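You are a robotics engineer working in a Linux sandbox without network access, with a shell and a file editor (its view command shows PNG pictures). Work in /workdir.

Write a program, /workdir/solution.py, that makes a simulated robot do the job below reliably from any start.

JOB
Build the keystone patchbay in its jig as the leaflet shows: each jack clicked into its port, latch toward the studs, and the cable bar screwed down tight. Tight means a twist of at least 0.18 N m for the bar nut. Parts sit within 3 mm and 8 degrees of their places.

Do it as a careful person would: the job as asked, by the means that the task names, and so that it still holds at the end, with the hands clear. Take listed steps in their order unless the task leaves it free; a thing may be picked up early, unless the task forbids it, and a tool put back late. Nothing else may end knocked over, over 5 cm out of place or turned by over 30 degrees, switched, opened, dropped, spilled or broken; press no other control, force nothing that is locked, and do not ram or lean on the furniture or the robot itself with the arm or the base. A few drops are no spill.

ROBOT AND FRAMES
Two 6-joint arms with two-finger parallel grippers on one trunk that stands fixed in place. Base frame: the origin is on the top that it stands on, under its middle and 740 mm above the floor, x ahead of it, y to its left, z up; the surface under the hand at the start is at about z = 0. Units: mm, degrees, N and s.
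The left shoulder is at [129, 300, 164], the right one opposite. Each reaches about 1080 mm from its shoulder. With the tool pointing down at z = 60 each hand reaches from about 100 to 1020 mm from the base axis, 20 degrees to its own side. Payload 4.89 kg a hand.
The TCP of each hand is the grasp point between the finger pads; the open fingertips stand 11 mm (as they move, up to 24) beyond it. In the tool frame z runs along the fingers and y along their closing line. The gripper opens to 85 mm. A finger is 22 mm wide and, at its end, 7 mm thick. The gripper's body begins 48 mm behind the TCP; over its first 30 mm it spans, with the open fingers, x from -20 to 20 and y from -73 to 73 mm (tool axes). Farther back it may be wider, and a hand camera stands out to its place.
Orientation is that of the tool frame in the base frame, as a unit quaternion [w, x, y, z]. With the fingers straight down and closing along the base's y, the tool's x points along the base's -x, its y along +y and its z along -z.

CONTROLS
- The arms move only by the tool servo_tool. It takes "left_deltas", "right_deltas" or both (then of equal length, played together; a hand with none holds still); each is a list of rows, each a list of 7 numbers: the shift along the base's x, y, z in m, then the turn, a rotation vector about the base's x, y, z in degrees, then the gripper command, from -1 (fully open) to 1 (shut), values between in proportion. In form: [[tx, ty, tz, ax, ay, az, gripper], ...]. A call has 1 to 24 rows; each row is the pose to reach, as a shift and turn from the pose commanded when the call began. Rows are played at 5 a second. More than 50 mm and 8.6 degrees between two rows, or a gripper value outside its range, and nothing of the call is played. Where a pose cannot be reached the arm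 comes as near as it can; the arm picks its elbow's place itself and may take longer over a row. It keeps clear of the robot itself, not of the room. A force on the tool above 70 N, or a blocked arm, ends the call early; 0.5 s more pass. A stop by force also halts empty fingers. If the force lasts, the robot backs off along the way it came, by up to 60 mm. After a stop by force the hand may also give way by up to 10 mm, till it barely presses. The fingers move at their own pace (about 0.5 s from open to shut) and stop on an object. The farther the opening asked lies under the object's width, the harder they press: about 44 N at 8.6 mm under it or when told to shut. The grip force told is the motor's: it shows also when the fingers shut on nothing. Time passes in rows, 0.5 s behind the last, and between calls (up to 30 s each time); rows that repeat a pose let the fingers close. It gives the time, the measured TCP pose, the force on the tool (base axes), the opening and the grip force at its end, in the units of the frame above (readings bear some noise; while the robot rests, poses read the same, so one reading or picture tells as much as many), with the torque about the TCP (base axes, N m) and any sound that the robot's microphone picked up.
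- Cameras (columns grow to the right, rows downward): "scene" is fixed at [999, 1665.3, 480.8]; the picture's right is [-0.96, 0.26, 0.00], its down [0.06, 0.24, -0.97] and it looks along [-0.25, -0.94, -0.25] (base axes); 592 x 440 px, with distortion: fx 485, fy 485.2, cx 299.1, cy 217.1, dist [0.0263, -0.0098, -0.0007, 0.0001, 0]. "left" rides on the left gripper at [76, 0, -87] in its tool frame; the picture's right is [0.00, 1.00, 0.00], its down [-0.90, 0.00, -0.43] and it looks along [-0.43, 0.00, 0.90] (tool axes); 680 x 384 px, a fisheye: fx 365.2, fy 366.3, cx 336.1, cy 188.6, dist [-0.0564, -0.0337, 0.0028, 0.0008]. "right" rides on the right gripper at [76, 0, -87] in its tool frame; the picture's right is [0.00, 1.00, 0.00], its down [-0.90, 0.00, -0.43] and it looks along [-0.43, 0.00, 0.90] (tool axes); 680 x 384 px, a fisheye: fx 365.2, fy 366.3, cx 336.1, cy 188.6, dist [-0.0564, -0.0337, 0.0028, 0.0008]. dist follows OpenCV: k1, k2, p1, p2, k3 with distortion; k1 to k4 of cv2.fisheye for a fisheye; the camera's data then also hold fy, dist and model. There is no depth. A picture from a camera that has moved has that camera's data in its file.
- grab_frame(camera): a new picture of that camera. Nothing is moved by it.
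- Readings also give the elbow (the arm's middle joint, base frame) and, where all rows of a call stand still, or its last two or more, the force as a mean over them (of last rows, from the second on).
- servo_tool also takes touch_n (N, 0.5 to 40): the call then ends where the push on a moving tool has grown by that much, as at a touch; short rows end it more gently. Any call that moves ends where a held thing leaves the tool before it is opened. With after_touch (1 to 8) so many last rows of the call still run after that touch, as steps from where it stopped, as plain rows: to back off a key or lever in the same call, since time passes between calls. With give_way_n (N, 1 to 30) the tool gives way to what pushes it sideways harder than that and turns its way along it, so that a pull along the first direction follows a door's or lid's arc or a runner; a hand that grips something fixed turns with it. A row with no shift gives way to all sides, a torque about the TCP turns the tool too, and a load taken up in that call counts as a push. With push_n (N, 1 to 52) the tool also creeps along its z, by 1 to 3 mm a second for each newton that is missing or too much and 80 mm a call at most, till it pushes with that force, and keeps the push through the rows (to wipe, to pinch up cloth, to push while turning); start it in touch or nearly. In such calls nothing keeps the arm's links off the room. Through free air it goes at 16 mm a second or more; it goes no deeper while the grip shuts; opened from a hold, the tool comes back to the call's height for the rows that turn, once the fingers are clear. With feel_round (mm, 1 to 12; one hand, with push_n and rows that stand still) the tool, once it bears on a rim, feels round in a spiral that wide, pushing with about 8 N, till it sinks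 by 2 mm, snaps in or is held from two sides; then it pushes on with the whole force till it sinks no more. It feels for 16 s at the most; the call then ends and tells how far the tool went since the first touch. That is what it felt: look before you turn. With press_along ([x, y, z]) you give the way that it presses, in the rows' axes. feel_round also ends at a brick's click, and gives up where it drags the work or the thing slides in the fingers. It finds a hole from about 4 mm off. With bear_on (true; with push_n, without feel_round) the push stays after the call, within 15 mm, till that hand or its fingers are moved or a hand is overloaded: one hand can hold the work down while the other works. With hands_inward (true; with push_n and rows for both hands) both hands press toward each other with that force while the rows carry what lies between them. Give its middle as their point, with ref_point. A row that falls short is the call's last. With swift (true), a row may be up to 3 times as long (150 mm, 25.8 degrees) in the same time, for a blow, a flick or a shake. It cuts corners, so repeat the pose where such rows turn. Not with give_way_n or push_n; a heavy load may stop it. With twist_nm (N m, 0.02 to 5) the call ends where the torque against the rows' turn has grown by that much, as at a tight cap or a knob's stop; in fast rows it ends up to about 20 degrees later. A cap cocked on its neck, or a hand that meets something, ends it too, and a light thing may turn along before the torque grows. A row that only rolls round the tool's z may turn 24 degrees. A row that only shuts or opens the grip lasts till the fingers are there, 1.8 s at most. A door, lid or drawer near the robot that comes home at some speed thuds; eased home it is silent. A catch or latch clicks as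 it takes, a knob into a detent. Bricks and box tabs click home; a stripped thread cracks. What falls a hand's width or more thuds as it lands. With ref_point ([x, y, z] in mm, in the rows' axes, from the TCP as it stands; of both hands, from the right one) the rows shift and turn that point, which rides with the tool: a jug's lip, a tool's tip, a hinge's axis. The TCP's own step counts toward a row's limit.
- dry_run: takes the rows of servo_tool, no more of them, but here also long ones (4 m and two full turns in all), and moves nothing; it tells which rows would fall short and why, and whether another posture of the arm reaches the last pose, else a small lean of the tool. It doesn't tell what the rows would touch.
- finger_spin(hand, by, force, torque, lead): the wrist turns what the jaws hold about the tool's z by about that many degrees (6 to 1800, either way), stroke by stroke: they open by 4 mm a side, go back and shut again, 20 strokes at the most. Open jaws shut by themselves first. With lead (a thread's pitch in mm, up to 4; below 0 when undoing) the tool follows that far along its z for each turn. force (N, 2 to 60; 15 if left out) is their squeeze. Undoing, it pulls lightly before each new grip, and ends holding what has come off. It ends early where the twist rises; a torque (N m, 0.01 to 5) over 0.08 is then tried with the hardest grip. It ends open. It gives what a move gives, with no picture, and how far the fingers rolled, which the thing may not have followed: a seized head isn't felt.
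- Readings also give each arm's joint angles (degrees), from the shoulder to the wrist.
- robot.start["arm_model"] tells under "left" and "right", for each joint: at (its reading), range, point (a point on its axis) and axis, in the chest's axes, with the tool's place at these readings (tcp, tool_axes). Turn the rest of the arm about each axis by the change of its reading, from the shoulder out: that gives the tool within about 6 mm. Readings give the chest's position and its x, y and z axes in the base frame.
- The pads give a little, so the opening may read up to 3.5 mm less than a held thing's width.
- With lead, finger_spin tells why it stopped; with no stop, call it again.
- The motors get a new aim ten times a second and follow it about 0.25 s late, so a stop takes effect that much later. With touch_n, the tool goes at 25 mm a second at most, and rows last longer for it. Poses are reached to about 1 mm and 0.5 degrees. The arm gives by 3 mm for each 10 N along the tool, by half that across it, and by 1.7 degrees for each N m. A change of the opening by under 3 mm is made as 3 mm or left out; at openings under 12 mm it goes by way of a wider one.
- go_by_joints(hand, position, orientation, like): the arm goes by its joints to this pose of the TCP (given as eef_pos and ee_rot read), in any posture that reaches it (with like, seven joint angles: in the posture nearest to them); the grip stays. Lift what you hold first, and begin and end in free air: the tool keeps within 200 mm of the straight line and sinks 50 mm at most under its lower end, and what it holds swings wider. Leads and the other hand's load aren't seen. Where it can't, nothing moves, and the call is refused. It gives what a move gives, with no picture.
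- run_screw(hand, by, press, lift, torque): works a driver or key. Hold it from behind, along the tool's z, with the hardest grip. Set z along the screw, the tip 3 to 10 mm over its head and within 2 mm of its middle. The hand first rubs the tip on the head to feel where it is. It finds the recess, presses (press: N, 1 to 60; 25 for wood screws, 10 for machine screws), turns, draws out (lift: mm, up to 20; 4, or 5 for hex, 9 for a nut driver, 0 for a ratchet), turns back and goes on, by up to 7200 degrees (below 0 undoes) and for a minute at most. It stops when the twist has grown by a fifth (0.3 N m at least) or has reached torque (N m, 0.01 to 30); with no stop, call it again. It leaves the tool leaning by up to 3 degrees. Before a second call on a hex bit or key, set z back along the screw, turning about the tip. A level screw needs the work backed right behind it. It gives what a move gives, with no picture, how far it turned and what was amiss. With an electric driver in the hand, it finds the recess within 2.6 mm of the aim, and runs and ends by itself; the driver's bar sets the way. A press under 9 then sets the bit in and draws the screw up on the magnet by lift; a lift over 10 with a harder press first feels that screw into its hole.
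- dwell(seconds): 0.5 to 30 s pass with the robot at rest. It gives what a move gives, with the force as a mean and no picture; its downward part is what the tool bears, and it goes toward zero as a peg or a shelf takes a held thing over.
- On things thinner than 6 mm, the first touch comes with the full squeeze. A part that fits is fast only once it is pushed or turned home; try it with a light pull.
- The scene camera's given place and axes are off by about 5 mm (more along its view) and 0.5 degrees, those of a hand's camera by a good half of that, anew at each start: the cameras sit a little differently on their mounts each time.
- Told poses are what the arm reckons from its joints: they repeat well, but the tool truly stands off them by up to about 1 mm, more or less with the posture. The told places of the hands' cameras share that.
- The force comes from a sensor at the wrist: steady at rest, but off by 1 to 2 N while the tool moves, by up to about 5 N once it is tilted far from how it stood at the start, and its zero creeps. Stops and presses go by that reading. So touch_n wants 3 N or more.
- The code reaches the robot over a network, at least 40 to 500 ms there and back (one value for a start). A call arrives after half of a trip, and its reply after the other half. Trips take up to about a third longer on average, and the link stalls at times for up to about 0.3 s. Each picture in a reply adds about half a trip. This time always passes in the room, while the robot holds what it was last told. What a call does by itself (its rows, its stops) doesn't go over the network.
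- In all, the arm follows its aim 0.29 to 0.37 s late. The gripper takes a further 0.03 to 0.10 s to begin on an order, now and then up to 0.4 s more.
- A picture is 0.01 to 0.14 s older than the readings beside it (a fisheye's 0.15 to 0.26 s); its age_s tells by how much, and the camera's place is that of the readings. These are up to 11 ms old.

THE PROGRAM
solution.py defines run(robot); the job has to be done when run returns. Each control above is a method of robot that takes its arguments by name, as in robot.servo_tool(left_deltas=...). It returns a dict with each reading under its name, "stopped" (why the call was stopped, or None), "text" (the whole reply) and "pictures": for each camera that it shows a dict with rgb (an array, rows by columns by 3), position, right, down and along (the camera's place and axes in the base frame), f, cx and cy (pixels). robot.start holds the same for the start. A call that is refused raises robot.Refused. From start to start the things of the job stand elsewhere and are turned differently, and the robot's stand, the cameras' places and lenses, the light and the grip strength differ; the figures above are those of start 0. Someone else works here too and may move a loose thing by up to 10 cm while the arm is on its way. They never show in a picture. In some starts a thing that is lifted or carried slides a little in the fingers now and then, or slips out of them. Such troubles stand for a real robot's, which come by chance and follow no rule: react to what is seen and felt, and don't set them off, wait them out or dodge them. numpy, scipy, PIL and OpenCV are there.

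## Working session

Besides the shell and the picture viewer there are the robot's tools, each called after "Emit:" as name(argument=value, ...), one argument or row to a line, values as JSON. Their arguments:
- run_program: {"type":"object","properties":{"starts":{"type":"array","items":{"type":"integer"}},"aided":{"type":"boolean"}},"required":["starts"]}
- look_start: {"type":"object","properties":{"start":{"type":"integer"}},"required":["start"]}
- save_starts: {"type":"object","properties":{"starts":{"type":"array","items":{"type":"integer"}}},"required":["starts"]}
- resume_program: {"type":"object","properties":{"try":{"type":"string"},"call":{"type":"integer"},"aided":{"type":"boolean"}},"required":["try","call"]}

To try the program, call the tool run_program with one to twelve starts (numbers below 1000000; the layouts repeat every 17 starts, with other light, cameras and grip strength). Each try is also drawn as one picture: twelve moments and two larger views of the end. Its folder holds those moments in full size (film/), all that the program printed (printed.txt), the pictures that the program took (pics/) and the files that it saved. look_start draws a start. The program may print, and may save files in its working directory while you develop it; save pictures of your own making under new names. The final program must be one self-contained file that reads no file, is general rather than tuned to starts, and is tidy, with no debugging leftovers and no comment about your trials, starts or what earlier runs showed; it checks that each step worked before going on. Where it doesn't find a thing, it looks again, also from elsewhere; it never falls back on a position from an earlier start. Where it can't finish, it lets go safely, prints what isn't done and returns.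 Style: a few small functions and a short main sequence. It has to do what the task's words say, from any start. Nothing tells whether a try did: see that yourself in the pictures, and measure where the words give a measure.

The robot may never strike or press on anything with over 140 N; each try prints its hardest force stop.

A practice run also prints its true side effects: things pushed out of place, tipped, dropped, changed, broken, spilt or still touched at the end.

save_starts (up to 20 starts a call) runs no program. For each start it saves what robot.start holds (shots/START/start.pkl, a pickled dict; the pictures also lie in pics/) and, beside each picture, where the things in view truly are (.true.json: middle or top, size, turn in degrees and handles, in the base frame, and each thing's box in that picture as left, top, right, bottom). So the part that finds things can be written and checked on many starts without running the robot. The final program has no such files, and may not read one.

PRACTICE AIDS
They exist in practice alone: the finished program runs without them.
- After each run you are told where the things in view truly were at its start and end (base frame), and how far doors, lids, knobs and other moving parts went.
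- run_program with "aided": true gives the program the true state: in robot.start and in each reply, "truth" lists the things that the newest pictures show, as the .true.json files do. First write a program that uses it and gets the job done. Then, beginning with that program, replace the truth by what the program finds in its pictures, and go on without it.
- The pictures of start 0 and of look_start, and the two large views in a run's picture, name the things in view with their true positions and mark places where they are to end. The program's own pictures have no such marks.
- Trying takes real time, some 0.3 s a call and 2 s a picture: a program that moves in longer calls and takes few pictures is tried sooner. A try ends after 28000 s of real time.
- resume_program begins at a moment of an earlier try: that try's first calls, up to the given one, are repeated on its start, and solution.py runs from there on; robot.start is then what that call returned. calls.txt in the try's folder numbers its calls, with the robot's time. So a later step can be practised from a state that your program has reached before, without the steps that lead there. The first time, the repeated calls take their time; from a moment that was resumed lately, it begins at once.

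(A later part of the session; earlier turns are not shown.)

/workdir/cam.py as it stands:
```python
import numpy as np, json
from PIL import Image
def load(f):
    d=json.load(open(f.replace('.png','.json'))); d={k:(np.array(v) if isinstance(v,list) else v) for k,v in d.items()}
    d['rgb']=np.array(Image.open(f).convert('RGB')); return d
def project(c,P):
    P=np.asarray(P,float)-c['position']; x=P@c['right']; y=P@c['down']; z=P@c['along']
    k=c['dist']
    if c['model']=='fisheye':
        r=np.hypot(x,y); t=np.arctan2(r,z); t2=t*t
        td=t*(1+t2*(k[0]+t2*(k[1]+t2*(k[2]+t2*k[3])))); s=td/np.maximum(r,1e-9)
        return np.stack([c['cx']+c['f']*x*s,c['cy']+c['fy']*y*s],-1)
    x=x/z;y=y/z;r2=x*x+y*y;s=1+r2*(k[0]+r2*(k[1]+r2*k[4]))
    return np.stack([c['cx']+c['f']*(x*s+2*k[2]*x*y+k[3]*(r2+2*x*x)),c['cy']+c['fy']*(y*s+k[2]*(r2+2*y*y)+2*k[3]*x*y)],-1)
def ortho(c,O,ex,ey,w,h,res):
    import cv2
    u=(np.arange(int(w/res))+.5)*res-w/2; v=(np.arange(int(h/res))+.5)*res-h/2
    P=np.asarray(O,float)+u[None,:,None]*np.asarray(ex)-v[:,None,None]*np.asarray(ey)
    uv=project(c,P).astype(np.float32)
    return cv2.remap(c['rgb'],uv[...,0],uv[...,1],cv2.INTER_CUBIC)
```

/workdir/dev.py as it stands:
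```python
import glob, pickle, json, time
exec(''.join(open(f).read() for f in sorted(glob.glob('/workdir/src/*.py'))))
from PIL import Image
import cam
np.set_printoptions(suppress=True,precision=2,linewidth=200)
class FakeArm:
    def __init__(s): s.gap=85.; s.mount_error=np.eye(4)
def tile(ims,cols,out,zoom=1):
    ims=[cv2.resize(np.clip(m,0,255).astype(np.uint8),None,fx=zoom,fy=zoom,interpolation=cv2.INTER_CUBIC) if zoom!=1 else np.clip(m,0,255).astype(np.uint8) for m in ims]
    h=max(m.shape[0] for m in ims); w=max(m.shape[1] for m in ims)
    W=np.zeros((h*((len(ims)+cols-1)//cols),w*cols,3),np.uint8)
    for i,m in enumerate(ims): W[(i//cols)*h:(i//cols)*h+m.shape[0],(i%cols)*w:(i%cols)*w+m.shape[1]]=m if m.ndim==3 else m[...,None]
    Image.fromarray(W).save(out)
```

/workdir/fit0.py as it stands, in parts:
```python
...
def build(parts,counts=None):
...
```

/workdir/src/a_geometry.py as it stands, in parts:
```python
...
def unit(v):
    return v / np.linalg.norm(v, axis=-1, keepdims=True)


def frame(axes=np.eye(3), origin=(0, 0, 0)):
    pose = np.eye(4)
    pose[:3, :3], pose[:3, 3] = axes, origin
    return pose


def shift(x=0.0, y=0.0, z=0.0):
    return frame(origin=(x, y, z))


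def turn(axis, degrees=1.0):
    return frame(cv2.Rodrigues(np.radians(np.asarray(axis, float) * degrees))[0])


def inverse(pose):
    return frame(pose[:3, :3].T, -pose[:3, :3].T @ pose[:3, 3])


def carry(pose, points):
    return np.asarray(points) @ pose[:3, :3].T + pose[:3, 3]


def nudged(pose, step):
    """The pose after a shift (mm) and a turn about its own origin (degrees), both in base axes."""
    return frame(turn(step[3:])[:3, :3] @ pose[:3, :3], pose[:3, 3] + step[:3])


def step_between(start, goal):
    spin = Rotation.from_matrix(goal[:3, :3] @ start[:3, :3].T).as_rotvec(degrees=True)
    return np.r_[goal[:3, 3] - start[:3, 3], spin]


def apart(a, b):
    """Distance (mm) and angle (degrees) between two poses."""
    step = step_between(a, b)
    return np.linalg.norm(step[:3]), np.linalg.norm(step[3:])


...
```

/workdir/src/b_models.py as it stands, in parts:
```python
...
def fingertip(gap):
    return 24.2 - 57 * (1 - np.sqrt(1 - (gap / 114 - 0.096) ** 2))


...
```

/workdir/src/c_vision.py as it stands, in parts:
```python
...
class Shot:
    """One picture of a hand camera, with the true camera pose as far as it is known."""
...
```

View /workdir/v/a.png

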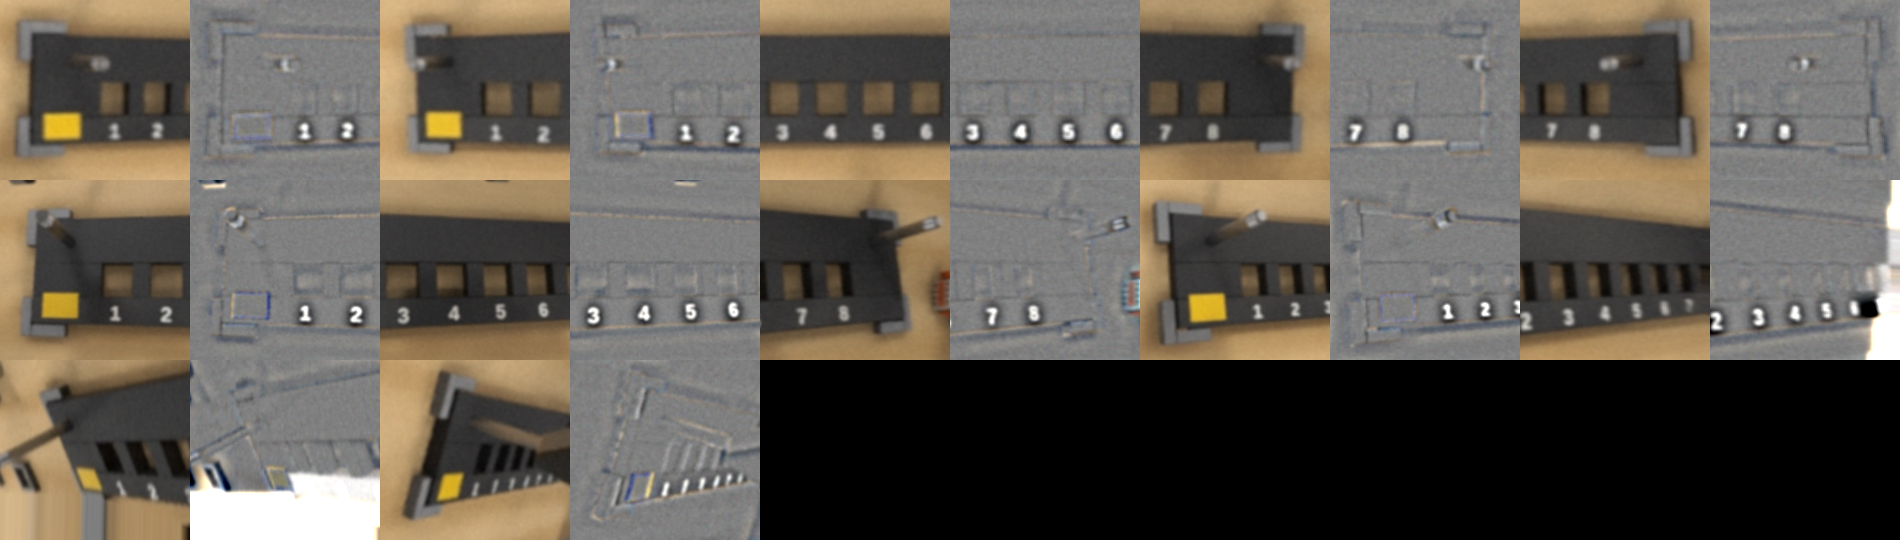

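```bash
cd /workdir; cat > src/d_arm.py <<'E'


# ---------------------------------------------------------------- arms

class Trouble(Exception):
    """A step did not go as planned."""


def hand_balls(gap):
    """Balls (x, y, z, radius in the tool frame) that cover the fingers, the gripper and its camera."""
    tip, half = fingertip(gap), gap / 2
    finger = [(x, half + 3.5, tip - back, 3.5) for x in (-8.5, 0, 8.5) for back in (2.5, 9, 16, 24)]
    finger += [(x, half + 7, tip - 35, 8) for x in (-5, 5)]
    finger += [(x, y, z, 11) for x in (-8, 8) for y, z in ((half + 11, tip - 48), (half / 2 + 22, -50),
                                                         (half / 2 + 40, -55), (half / 2 + 30, -70))]
    finger = np.array(finger)
    body = [(0, y, z, 21) for y in (-20, 20) for z in (-68, -85)] + [(0, 0, z, 42) for z in (-112, -135, -160)]
    camera = [(82, y, -100, 24) for y in (-8, 8)] + [(55, 0, -120, 20)]
    return np.vstack([finger, finger * (1, -1, 1, 1), body, camera])


def rod_balls(rods):
    return np.array([(*(a + (b - a) * t), radius) for a, b, radius in rods
                     for t in np.linspace(0, 1, int(np.linalg.norm(b - a) / radius) + 2)])


def rod_distance(balls, rods):
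    """The least gap between any ball and any rod."""
    a, b, radius = (np.array(column) for column in zip(*rods))
    offset = balls[:, None, :3] - a
    along = np.clip((offset * (b - a)).sum(-1) / ((b - a) ** 2).sum(-1), 0, 1)
    return (np.linalg.norm(offset - along[..., None] * (b - a), axis=-1) - radius - balls[:, 3:]).min()


class Room:
    """The table and a list of boxes on it, each given as a pose and two opposite corners."""

    def __init__(self, boxes):
        boxes = [(inverse(pose @ shift(*np.mean(corners, 0))), np.ptp(corners, axis=0) / 2)
                 for pose, corners in boxes]
        self.into, self.half = (np.array(column) for column in zip(*boxes))

    def distances(self, balls):
        """The gap between each ball and the nearest box."""
        beyond = np.abs(balls[:, :3] @ self.into[:, :3, :3].transpose(0, 2, 1) + self.into[:, None, :3, 3])
        beyond -= self.half[:, None]
        gaps = np.linalg.norm(np.maximum(beyond, 0), axis=-1) + np.minimum(beyond.max(-1), 0)
        return gaps.min(0) - balls[:, 3]


UPPER_ARM, FOREARM, WRIST_SIDE, WRIST_LINK, TOOL_LENGTH = 425, 392, 134, 100, 242
POLE = [(np.array([0, 0, 0]), np.array([0, 0, 90]), 55), (np.array([0, 0, 90]), np.array([-110, 0, 850]), 25)]


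class Arm:
    """One arm: its kinematics, its last readings and its moves."""

    def __init__(self, robot, name):
        self.robot, self.name, self.side = robot, name, 1 if name == "left" else -1
        model = robot.start["arm_model"][name]
        self.shoulder = np.add(robot.start["chest position"], model["point"][0])
        self.limits = np.delete(model["range"], 2, 0) + (2, -2)
        self.mount_error, self.calibrated = np.eye(4), False
        self.opening, self.other = 85.0, None
        self.read(robot.start)

    def read(self, reply):
        self.reply = reply
        w, x, y, z = reply[self.name + "_ee_rot"]
        self.pose = frame(Rotation.from_quat([x, y, z, w]).as_matrix(), reply[self.name + "_eef_pos"])
        self.joints = np.delete(reply[self.name + "_joint angles"], 2)
        self.gap = reply[self.name + "_finger_gap"]
        self.force = np.array(reply[self.name + "_wrist_force"], float)

    def solve(self, pose):
        """Joint angles for a tool pose, elbow up and wrist outward, or None."""
        along = pose[:3, 2]
        wrist = pose[:3, 3] - TOOL_LENGTH * along - self.shoulder
        radius = np.hypot(wrist[0], wrist[1])
        if radius < WRIST_SIDE + 5:
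            return None
        swing = np.arctan2(wrist[1], wrist[0]) + self.side * np.arcsin(WRIST_SIDE / radius)
        out, left = np.array([np.cos(swing), np.sin(swing), 0]), np.array([-np.sin(swing), np.cos(swing), 0])
        link = unit(np.array([-along[2] * left[1], along[2] * left[0], along @ out]))
        reach, rise = (wrist - WRIST_LINK * link) @ np.array([out, Z]).T
        cosine = (reach ** 2 + rise ** 2 - UPPER_ARM ** 2 - FOREARM ** 2) / (2 * UPPER_ARM * FOREARM)
        if abs(cosine) > 1:
            return None
        elbow = np.arccos(cosine)
        lift = np.arctan2(reach, rise) - np.arctan2(FOREARM * np.sin(elbow), UPPER_ARM + FOREARM * cosine)
        joints = np.degrees([-self.side * swing, lift, elbow, lift + elbow + np.arctan2(link[2], link @ out),
                             np.arccos(-self.side * along @ left),
                             np.arctan2(-self.side * link @ pose[:3, 1], -link @ pose[:3, 0])])
        fits = (joints > self.limits[:, 0]).all() and (joints < self.limits[:, 1]).all()
        return joints if fits and joints[2] > 12 and 20 < joints[4] < 160 else None

    def skeleton(self, joints):
        """The tool pose for these joint angles, and the links as rods (end, end, radius)."""
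        swing, lift, elbow, pitch, yaw, roll = np.radians(joints)
        out = np.array([np.cos(swing), -self.side * np.sin(swing), 0])
        inward = self.side * np.array([out[1], -out[0], 0])
        bend = self.shoulder + UPPER_ARM * (np.sin(lift) * out + np.cos(lift) * Z)
        end = bend + FOREARM * (np.sin(lift + elbow) * out + np.cos(lift + elbow) * Z)
        dip = lift + elbow - pitch
        link = np.cos(dip) * out - np.sin(dip) * Z
        along = np.cos(yaw) * inward - np.sin(yaw) * (np.sin(dip) * out + np.cos(dip) * Z)
        knuckle = end + WRIST_SIDE * inward
        wrist = knuckle + WRIST_LINK * link
        across = self.side * np.sin(yaw) * -inward - self.side * np.cos(yaw) * (np.sin(dip) * out + np.cos(dip) * Z)
        axes = [self.side * np.sin(roll) * across - np.cos(roll) * link,
                -self.side * np.sin(roll) * link - np.cos(roll) * across, along]
        rods = [(self.shoulder * (1, 1, 0), self.shoulder + 20 * Z, 64),
                (self.shoulder + 38 * inward, self.shoulder + 158 * inward, 60),
                (self.shoulder + 138 * inward, bend + 138 * inward, 50),
                (bend + 27 * inward, bend + 147 * inward, 57),
                (bend + 7 * inward, end + 7 * inward, 40),
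                (end - 13 * inward, knuckle, 42),
                (knuckle - 10 * link, wrist + 10 * link, 42),
                (wrist - 20 * along, wrist + 80 * along, 42)]
        return frame(np.array(axes).T, wrist + TOOL_LENGTH * along), rods

    def body_clearance(self, joints, gap):
        """The least gap between this arm and the rest of the robot."""
        pose, rods = self.skeleton(joints)
        hand = hand_balls(gap)
        hand[:, :3] = carry(pose, hand[:, :3])
        wrist = rod_balls(rods[5:])
        foreign = POLE + self.other.skeleton(self.other.joints)[1]
        return min(rod_distance(hand, rods[:5] + foreign), rod_distance(wrist, rods[:3] + foreign),
                   rod_distance(rod_balls(rods[2:5]), foreign))

    def play(self, poses, opening=None, **options):
        """Run through tool poses; True if nothing stopped the arm."""
        self.opening = self.opening if opening is None else opening
        for first in range(0, len(poses), 22):
            steps = [step_between(self.pose, pose) for pose in poses[first:first + 22]]
            rows = [[*(step[:3] / 1000), *step[3:], 1 - self.opening / 42.5] for step in steps]
            self.read(self.robot.servo_tool(**{self.name + "_deltas": rows + rows[-1:] * 2}, **options))
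            if self.reply["stopped"]:
                return False
        return True

    def rehearse(self, poses):
        """Whether the robot finds all of these poses in reach, one after the other."""
        picks = np.linspace(0, len(poses) - 1, min(len(poses), 24)).round().astype(int)
        steps = [step_between(self.pose, poses[i]) for i in picks]
        rows = [[*(step[:3] / 1000), *step[3:], 1 - self.opening / 42.5] for step in steps]
        return "fall short" not in self.robot.dry_run(**{self.name + "_deltas": rows})["text"]

    def swing(self, start, goal):
        """Joint angles on the way from start to goal, close enough together to be rows."""
        count = 1
        while True:
            path = [start + (goal - start) * t for t in np.linspace(0, 1, count + 1)]
            poses = [self.skeleton(joints)[0] for joints in path]
            excess = max(np.max(np.divide(apart(a, b), (42, 7.2))) for a, b in zip(poses, poses[1:]))
            if excess <= 1:
                return path[1:]
            count = int(count * excess) + 1

    def shoot(self):
        return Shot(self.robot.grab_frame(camera=self.name)["pictures"][self.name], self)


def line(start, goal, pace=40.0):
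    """Poses on the straight way to a goal, at most pace mm apart."""
    step = step_between(start, goal)
    count = int(max(np.linalg.norm(step[:3]) / pace, np.linalg.norm(step[3:]) / 7)) + 1
    return [nudged(start, step * (i + 1) / count) for i in range(count)]


def pointing(point, yaw, lean=0.0):
    """A tool pose at a point: fingers down, camera on the side opposite yaw, leaning to that side."""
    return shift(*point) @ turn(Z, yaw) @ turn(Y, 180 - lean)
E
cat > t_fk.py <<'E'
from dev import *
class R: start=pickle.load(open('shots/0/start.pkl','rb'))
L=Arm(R,'left'); Rr=Arm(R,'right'); L.other=Rr; Rr.other=L
rng=np.random.default_rng(0)
for A in (L,Rr):
    print(step_between(A.skeleton(A.joints)[0],A.pose))
    for _ in range(4):
        q=A.joints+rng.uniform(-30,30,6); print(A.solve(A.skeleton(q)[0])-q)
t=time.time()
for _ in range(100): L.body_clearance(L.joints,40)
print(time.time()-t, L.body_clearance(L.joints,40))
E
python3 t_fk.py
```

```text
Traceback (most recent call last):
  File "/workdir/t_fk.py", line 6, in <module>
    print(step_between(A.skeleton(A.joints)[0],A.pose))
          ~~~~~~~~~~~~^^^^^^^^^^^^^^^^^^^^^^^^^^^^^^^^
  File "<string>", line 43, in step_between
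  File "scipy/spatial/transform/_rotation.pyx", line 1143, in scipy.spatial.transform._rotation.Rotation.from_matrix
ValueError: Non-positive determinant (left-handed or null coordinate frame) in rotation matrix 0: [[ 0.5   0.86  0.  ]
 [ 0.86 -0.5   0.  ]
 [-0.   -0.    1.  ]].
```

```bash
cd /workdir; python3 - <<'E'
s=open('src/d_arm.py').read()
s=s.replace("""        link = np.cos(dip) * out - np.sin(dip) * Z
        along = np.cos(yaw) * inward - np.sin(yaw) * (np.sin(dip) * out + np.cos(dip) * Z)
""","""        link, up = np.cos(dip) * out - np.sin(dip) * Z, np.sin(dip) * out + np.cos(dip) * Z
        along = np.cos(yaw) * inward - np.sin(yaw) * up
""")
s=s.replace("        across = self.side * np.sin(yaw) * -inward - self.side * np.cos(yaw) * (np.sin(dip) * out + np.cos(dip) * Z)\n","        across = self.side * (np.sin(yaw) * inward + np.cos(yaw) * up)\n")
open('src/d_arm.py','w').write(s)
E
python3 t_fk.py
cat > build.sh <<'E'
#!/bin/bash
# usage: build.sh [experiment file]  - concatenates the sources (and an experiment) into solution.py
cd /workdir; cat src/*.py $@ > solution.py; python3 -m py_compile solution.py
E
chmod +x build.sh
cat > ex_common.py <<'E'


import pickle, re, time
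np.set_printoptions(suppress=True,precision=2,linewidth=200)
def keep(s,tag):
    pickle.dump(dict(lens=s.lens,gap=s.gap,name=s.arm.name),open(f'{tag}.pkl','wb')); return s
def jgo(A,goal,opening=None):
    q=goal if np.ndim(goal)==1 else A.solve(goal)
    if q is None: print('no ik',goal[:3,3]); return False
    poses=[A.skeleton(j)[0] for j in A.swing(A.joints,q)]
    if not A.rehearse(poses): print('rehearse fails',A.name,poses[-1][:3,3]); return False
    ok=A.play(poses,opening)
    if not ok or apart(A.pose,poses[-1])[0]>2: print('jgo',A.name,ok,apart(A.pose,poses[-1]),A.reply['stopped'])
    return ok
def arms(robot):
    L=Arm(robot,'left'); R=Arm(robot,'right'); L.other=R; R.other=L; return L,R
def viewing(target,yaw,lean,dist):
    pose=pointing((0,0,0),yaw,lean); c=pose@CAMERA_MOUNT
    return shift(*(np.array(target)-dist*c[:3,2]-c[:3,3]))@pose
PARK={'left':np.array([-160,-5,98,93,90,-100.]),'right':np.array([-35,-5,98,93,90,0.])}
def true_panel(robot):
    b=[t for t in robot.start['truth'] if t['name']=='cable bar'][0]
    return shift(*b['centre'][:2])@turn(Z,b['yaw'])@shift(0,-130,0)
E
cat > ex1.py <<'E'
def run(robot):
    L,R=arms(robot); P=true_panel(robot)
    R.play(line(R.pose,shift(0,0,370-R.pose[2,3])@R.pose))
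    jgo(R,PARK['right'])
    # hand shape
    jgo(L,pointing((400,230,330),0))
    for k,(yaw,op) in enumerate([(0,85),(90,85),(90,40),(90,18),(0,18),(-90,0)]):
        jgo(L,pointing((400,230,330),yaw),op)
        if k==0:
            jgo(R,pointing((400,-200,400),0)); jgo(R,viewing((400,230,400),90,64.5,300))
        keep(R.shoot(),f'h{k}'); pickle.dump((L.pose,L.gap),open(f'hp{k}.pkl','wb'))
    jgo(R,pointing((400,-200,400),0)); jgo(R,PARK['right'])
    L.play([L.pose],85)
    jgo(L,viewing((0,0,60),-135,15,400)); keep(L.shoot(),'p0')
    jgo(L,viewing((0,0,60),180,25,350)); keep(L.shoot(),'p1')
    rng=np.random.default_rng(1); data=[]
    for A in (L,R):
        if A is R: jgo(L,pointing((420,350,330),0)); jgo(L,PARK['left'])
        jgo(A,pointing((330,150,250),0 if A is L else 45),40)
        n=0
        while n<170:
            if n%3==2: c=np.array([0,0]); r=rng.uniform(70,150); a=rng.uniform(-20,100)
            else: c=np.array([60,420]); r=rng.uniform(100,260); a=rng.uniform(-110,30)
            p=[*(c+r*np.array([np.cos(np.radians(a)),np.sin(np.radians(a))])),rng.uniform(25,60)]
            g=pointing(p,rng.uniform(-180,180),rng.uniform(-55,30))
            pre=shift(0,0,40)@g@shift(0,0,-60)
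            q,q1=A.solve(g),A.solve(pre)
            if q is None or q1 is None or abs(q[5]-q1[5])>90: continue
            cl=A.body_clearance(q,40)
            if not -25<cl<35: continue
            path=A.swing(A.joints,q1)
            cp=min(A.body_clearance(j,40) for j in path)
            if cp<max(cl,15): continue
            poses=[A.skeleton(j)[0] for j in path]; poses=[poses[i] for i in np.linspace(0,len(poses)-1,12).round().astype(int)]+line(pre,g,10)
            rows=[[*(s[:3]/1000),*s[3:],0] for s in (step_between(A.pose,x) for x in poses)]
            t=robot.dry_run(**{A.name+'_deltas':rows})['text']; n+=1
            data.append(dict(arm=A.name,poses=poses,text=t,other=A.other.joints,cl=cl,cp=cp))
    pickle.dump(data,open('dry.pkl','wb'))
    jgo(R,viewing((0,0,60),135,15,330)); keep(R.shoot(),'p2')
    jgo(R,viewing((0,0,250),135,50,330)); keep(R.shoot(),'p3')
E
./build.sh ex_common.py ex1.py
```

```text
[ 0.12 -0.24  0.04 -0.    0.   -0.11]
[ 0.  0. -0. -0.  0.  0.]
[0. 0. 0. 0. 0. 0.]
[ 0.  0. -0. -0.  0.  0.]
[-0. -0.  0.  0.  0. -0.]
[-0.52  0.15 -0.37  0.05  0.07  0.1 ]
[ 0. -0.  0.  0.  0.  0.]
[0. 0. 0. 0. 0. 0.]
[ 0.  0. -0.  0.  0.  0.]
[-0.  0.  0. -0.  0.  0.]
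0.047129154205322266 99.25396547386211
```

Emit:
run_program(
  starts=[0],
  aided=true,
)

```text
start 0: the program crashed; ended at 225 s after 385 calls; force stops 0; side effects: none; picture: runs/006_start0/film.png
truly, at the start (base frame, mm): spacer tube middle [469.0, 469.0, 25.0], turned -79.0 degrees; spacer tube middle [534.0, 310.0, 25.0], turned -91.0 degrees; cable bar middle [390.0, 284.0, 23.0], turned -135.0 degrees; panel jack middle [372.0, 555.0, 17.0], turned -169.0 degrees; panel jack middle [488.0, 252.0, 17.0], turned 98.0 degrees; panel jack middle [583.0, 533.0, 17.0], turned -146.0 degrees; panel jack middle [219.0, 56.0, 17.0], turned 55.0 degrees; panel jack middle [499.0, 678.0, 9.0], turned 4.0 degrees; panel jack middle [529.0, 639.0, 13.0], turned 45.0 degrees; panel jack middle [163.0, 263.0, 17.0], turned -110.0 degrees; panel jack middle [120.0, 207.0, 18.0], turned -83.0 degrees; bar nut middle [293.0, 158.0, 16.0], turned -115.0 degrees; bar nut middle [61.0, 75.0, 8.0], turned -117.0 degrees; patchbay leaflet middle [535.0, 99.0, 133.0], turned -136.0 degrees; keystone panel middle [298.0, 376.0, 35.0], turned -135.0 degrees; patchbay kit board middle [348.0, 327.0, 10.0], turned -135.0 degrees
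truly, at the end (base frame, mm): spacer tube middle [469.0, 469.0, 25.0], turned -79.0 degrees; spacer tube middle [534.0, 310.0, 25.0], turned -91.0 degrees; cable bar middle [390.0, 284.0, 23.0], turned -135.0 degrees; panel jack middle [372.0, 555.0, 17.0], turned -169.0 degrees; panel jack middle [488.0, 252.0, 17.0], turned 98.0 degrees; panel jack middle [583.0, 533.0, 17.0], turned -146.0 degrees; panel jack middle [219.0, 56.0, 17.0], turned 55.0 degrees; panel jack middle [499.0, 678.0, 9.0], turned 4.0 degrees; panel jack middle [529.0, 639.0, 13.0], turned 45.0 degrees; panel jack middle [163.0, 263.0, 17.0], turned -110.0 degrees; panel jack middle [120.0, 207.0, 18.0], turned -83.0 degrees; bar nut middle [293.0, 158.0, 16.0], turned -115.0 degrees; bar nut middle [61.0, 75.0, 8.0], turned -117.0 degrees; patchbay leaflet middle [535.0, 99.0, 133.0], turned -136.0 degrees; blue t-shirt middle [-137.0, -278.0, 21.0], its own corners (two of the hem, then the upper outer ends) [[-156.0, -241.0, 2.0], [-181.0, -245.0, 2.0], [-205.0, -346.0, 1.0], [-133.0, -140.0, 2.0]], the middle of its top edge [-99.0, -247.0, 1.0], 28% lying open; patchbay kit board middle [348.0, 327.0, 10.0], turned -135.0 degrees
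rehearse fails left [330. 150. 250.]
rehearse fails left [420. 350. 330.]
rehearse fails left [-321.19  701.34  324.87]
rehearse fails right [330. 150. 250.]
Traceback (most recent call last):
  File "solution.py", line 470, in run
    jgo(R,viewing((0,0,60),135,15,330)); keep(R.shoot(),'p2')
    ~~~^^^^^^^^^^^^^^^^^^^^^^^^^^^^^^^^
  File "solution.py", line 420, in jgo
    ok=A.play(poses,opening)
  File "solution.py", line 372, in play
    self.read(self.robot.servo_tool(**{self.name + "_deltas": rows + rows[-1:] * 2}, **options))
              ~~~~~~~~~~~~~~~~~~~~~^^^^^^^^^^^^^^^^^^^^^^^^^^^^^^^^^^^^^^^^^^^^^^^^^^^^^^^^^^^^
Refused: row 1 steps farther than a row can; nothing moved
```

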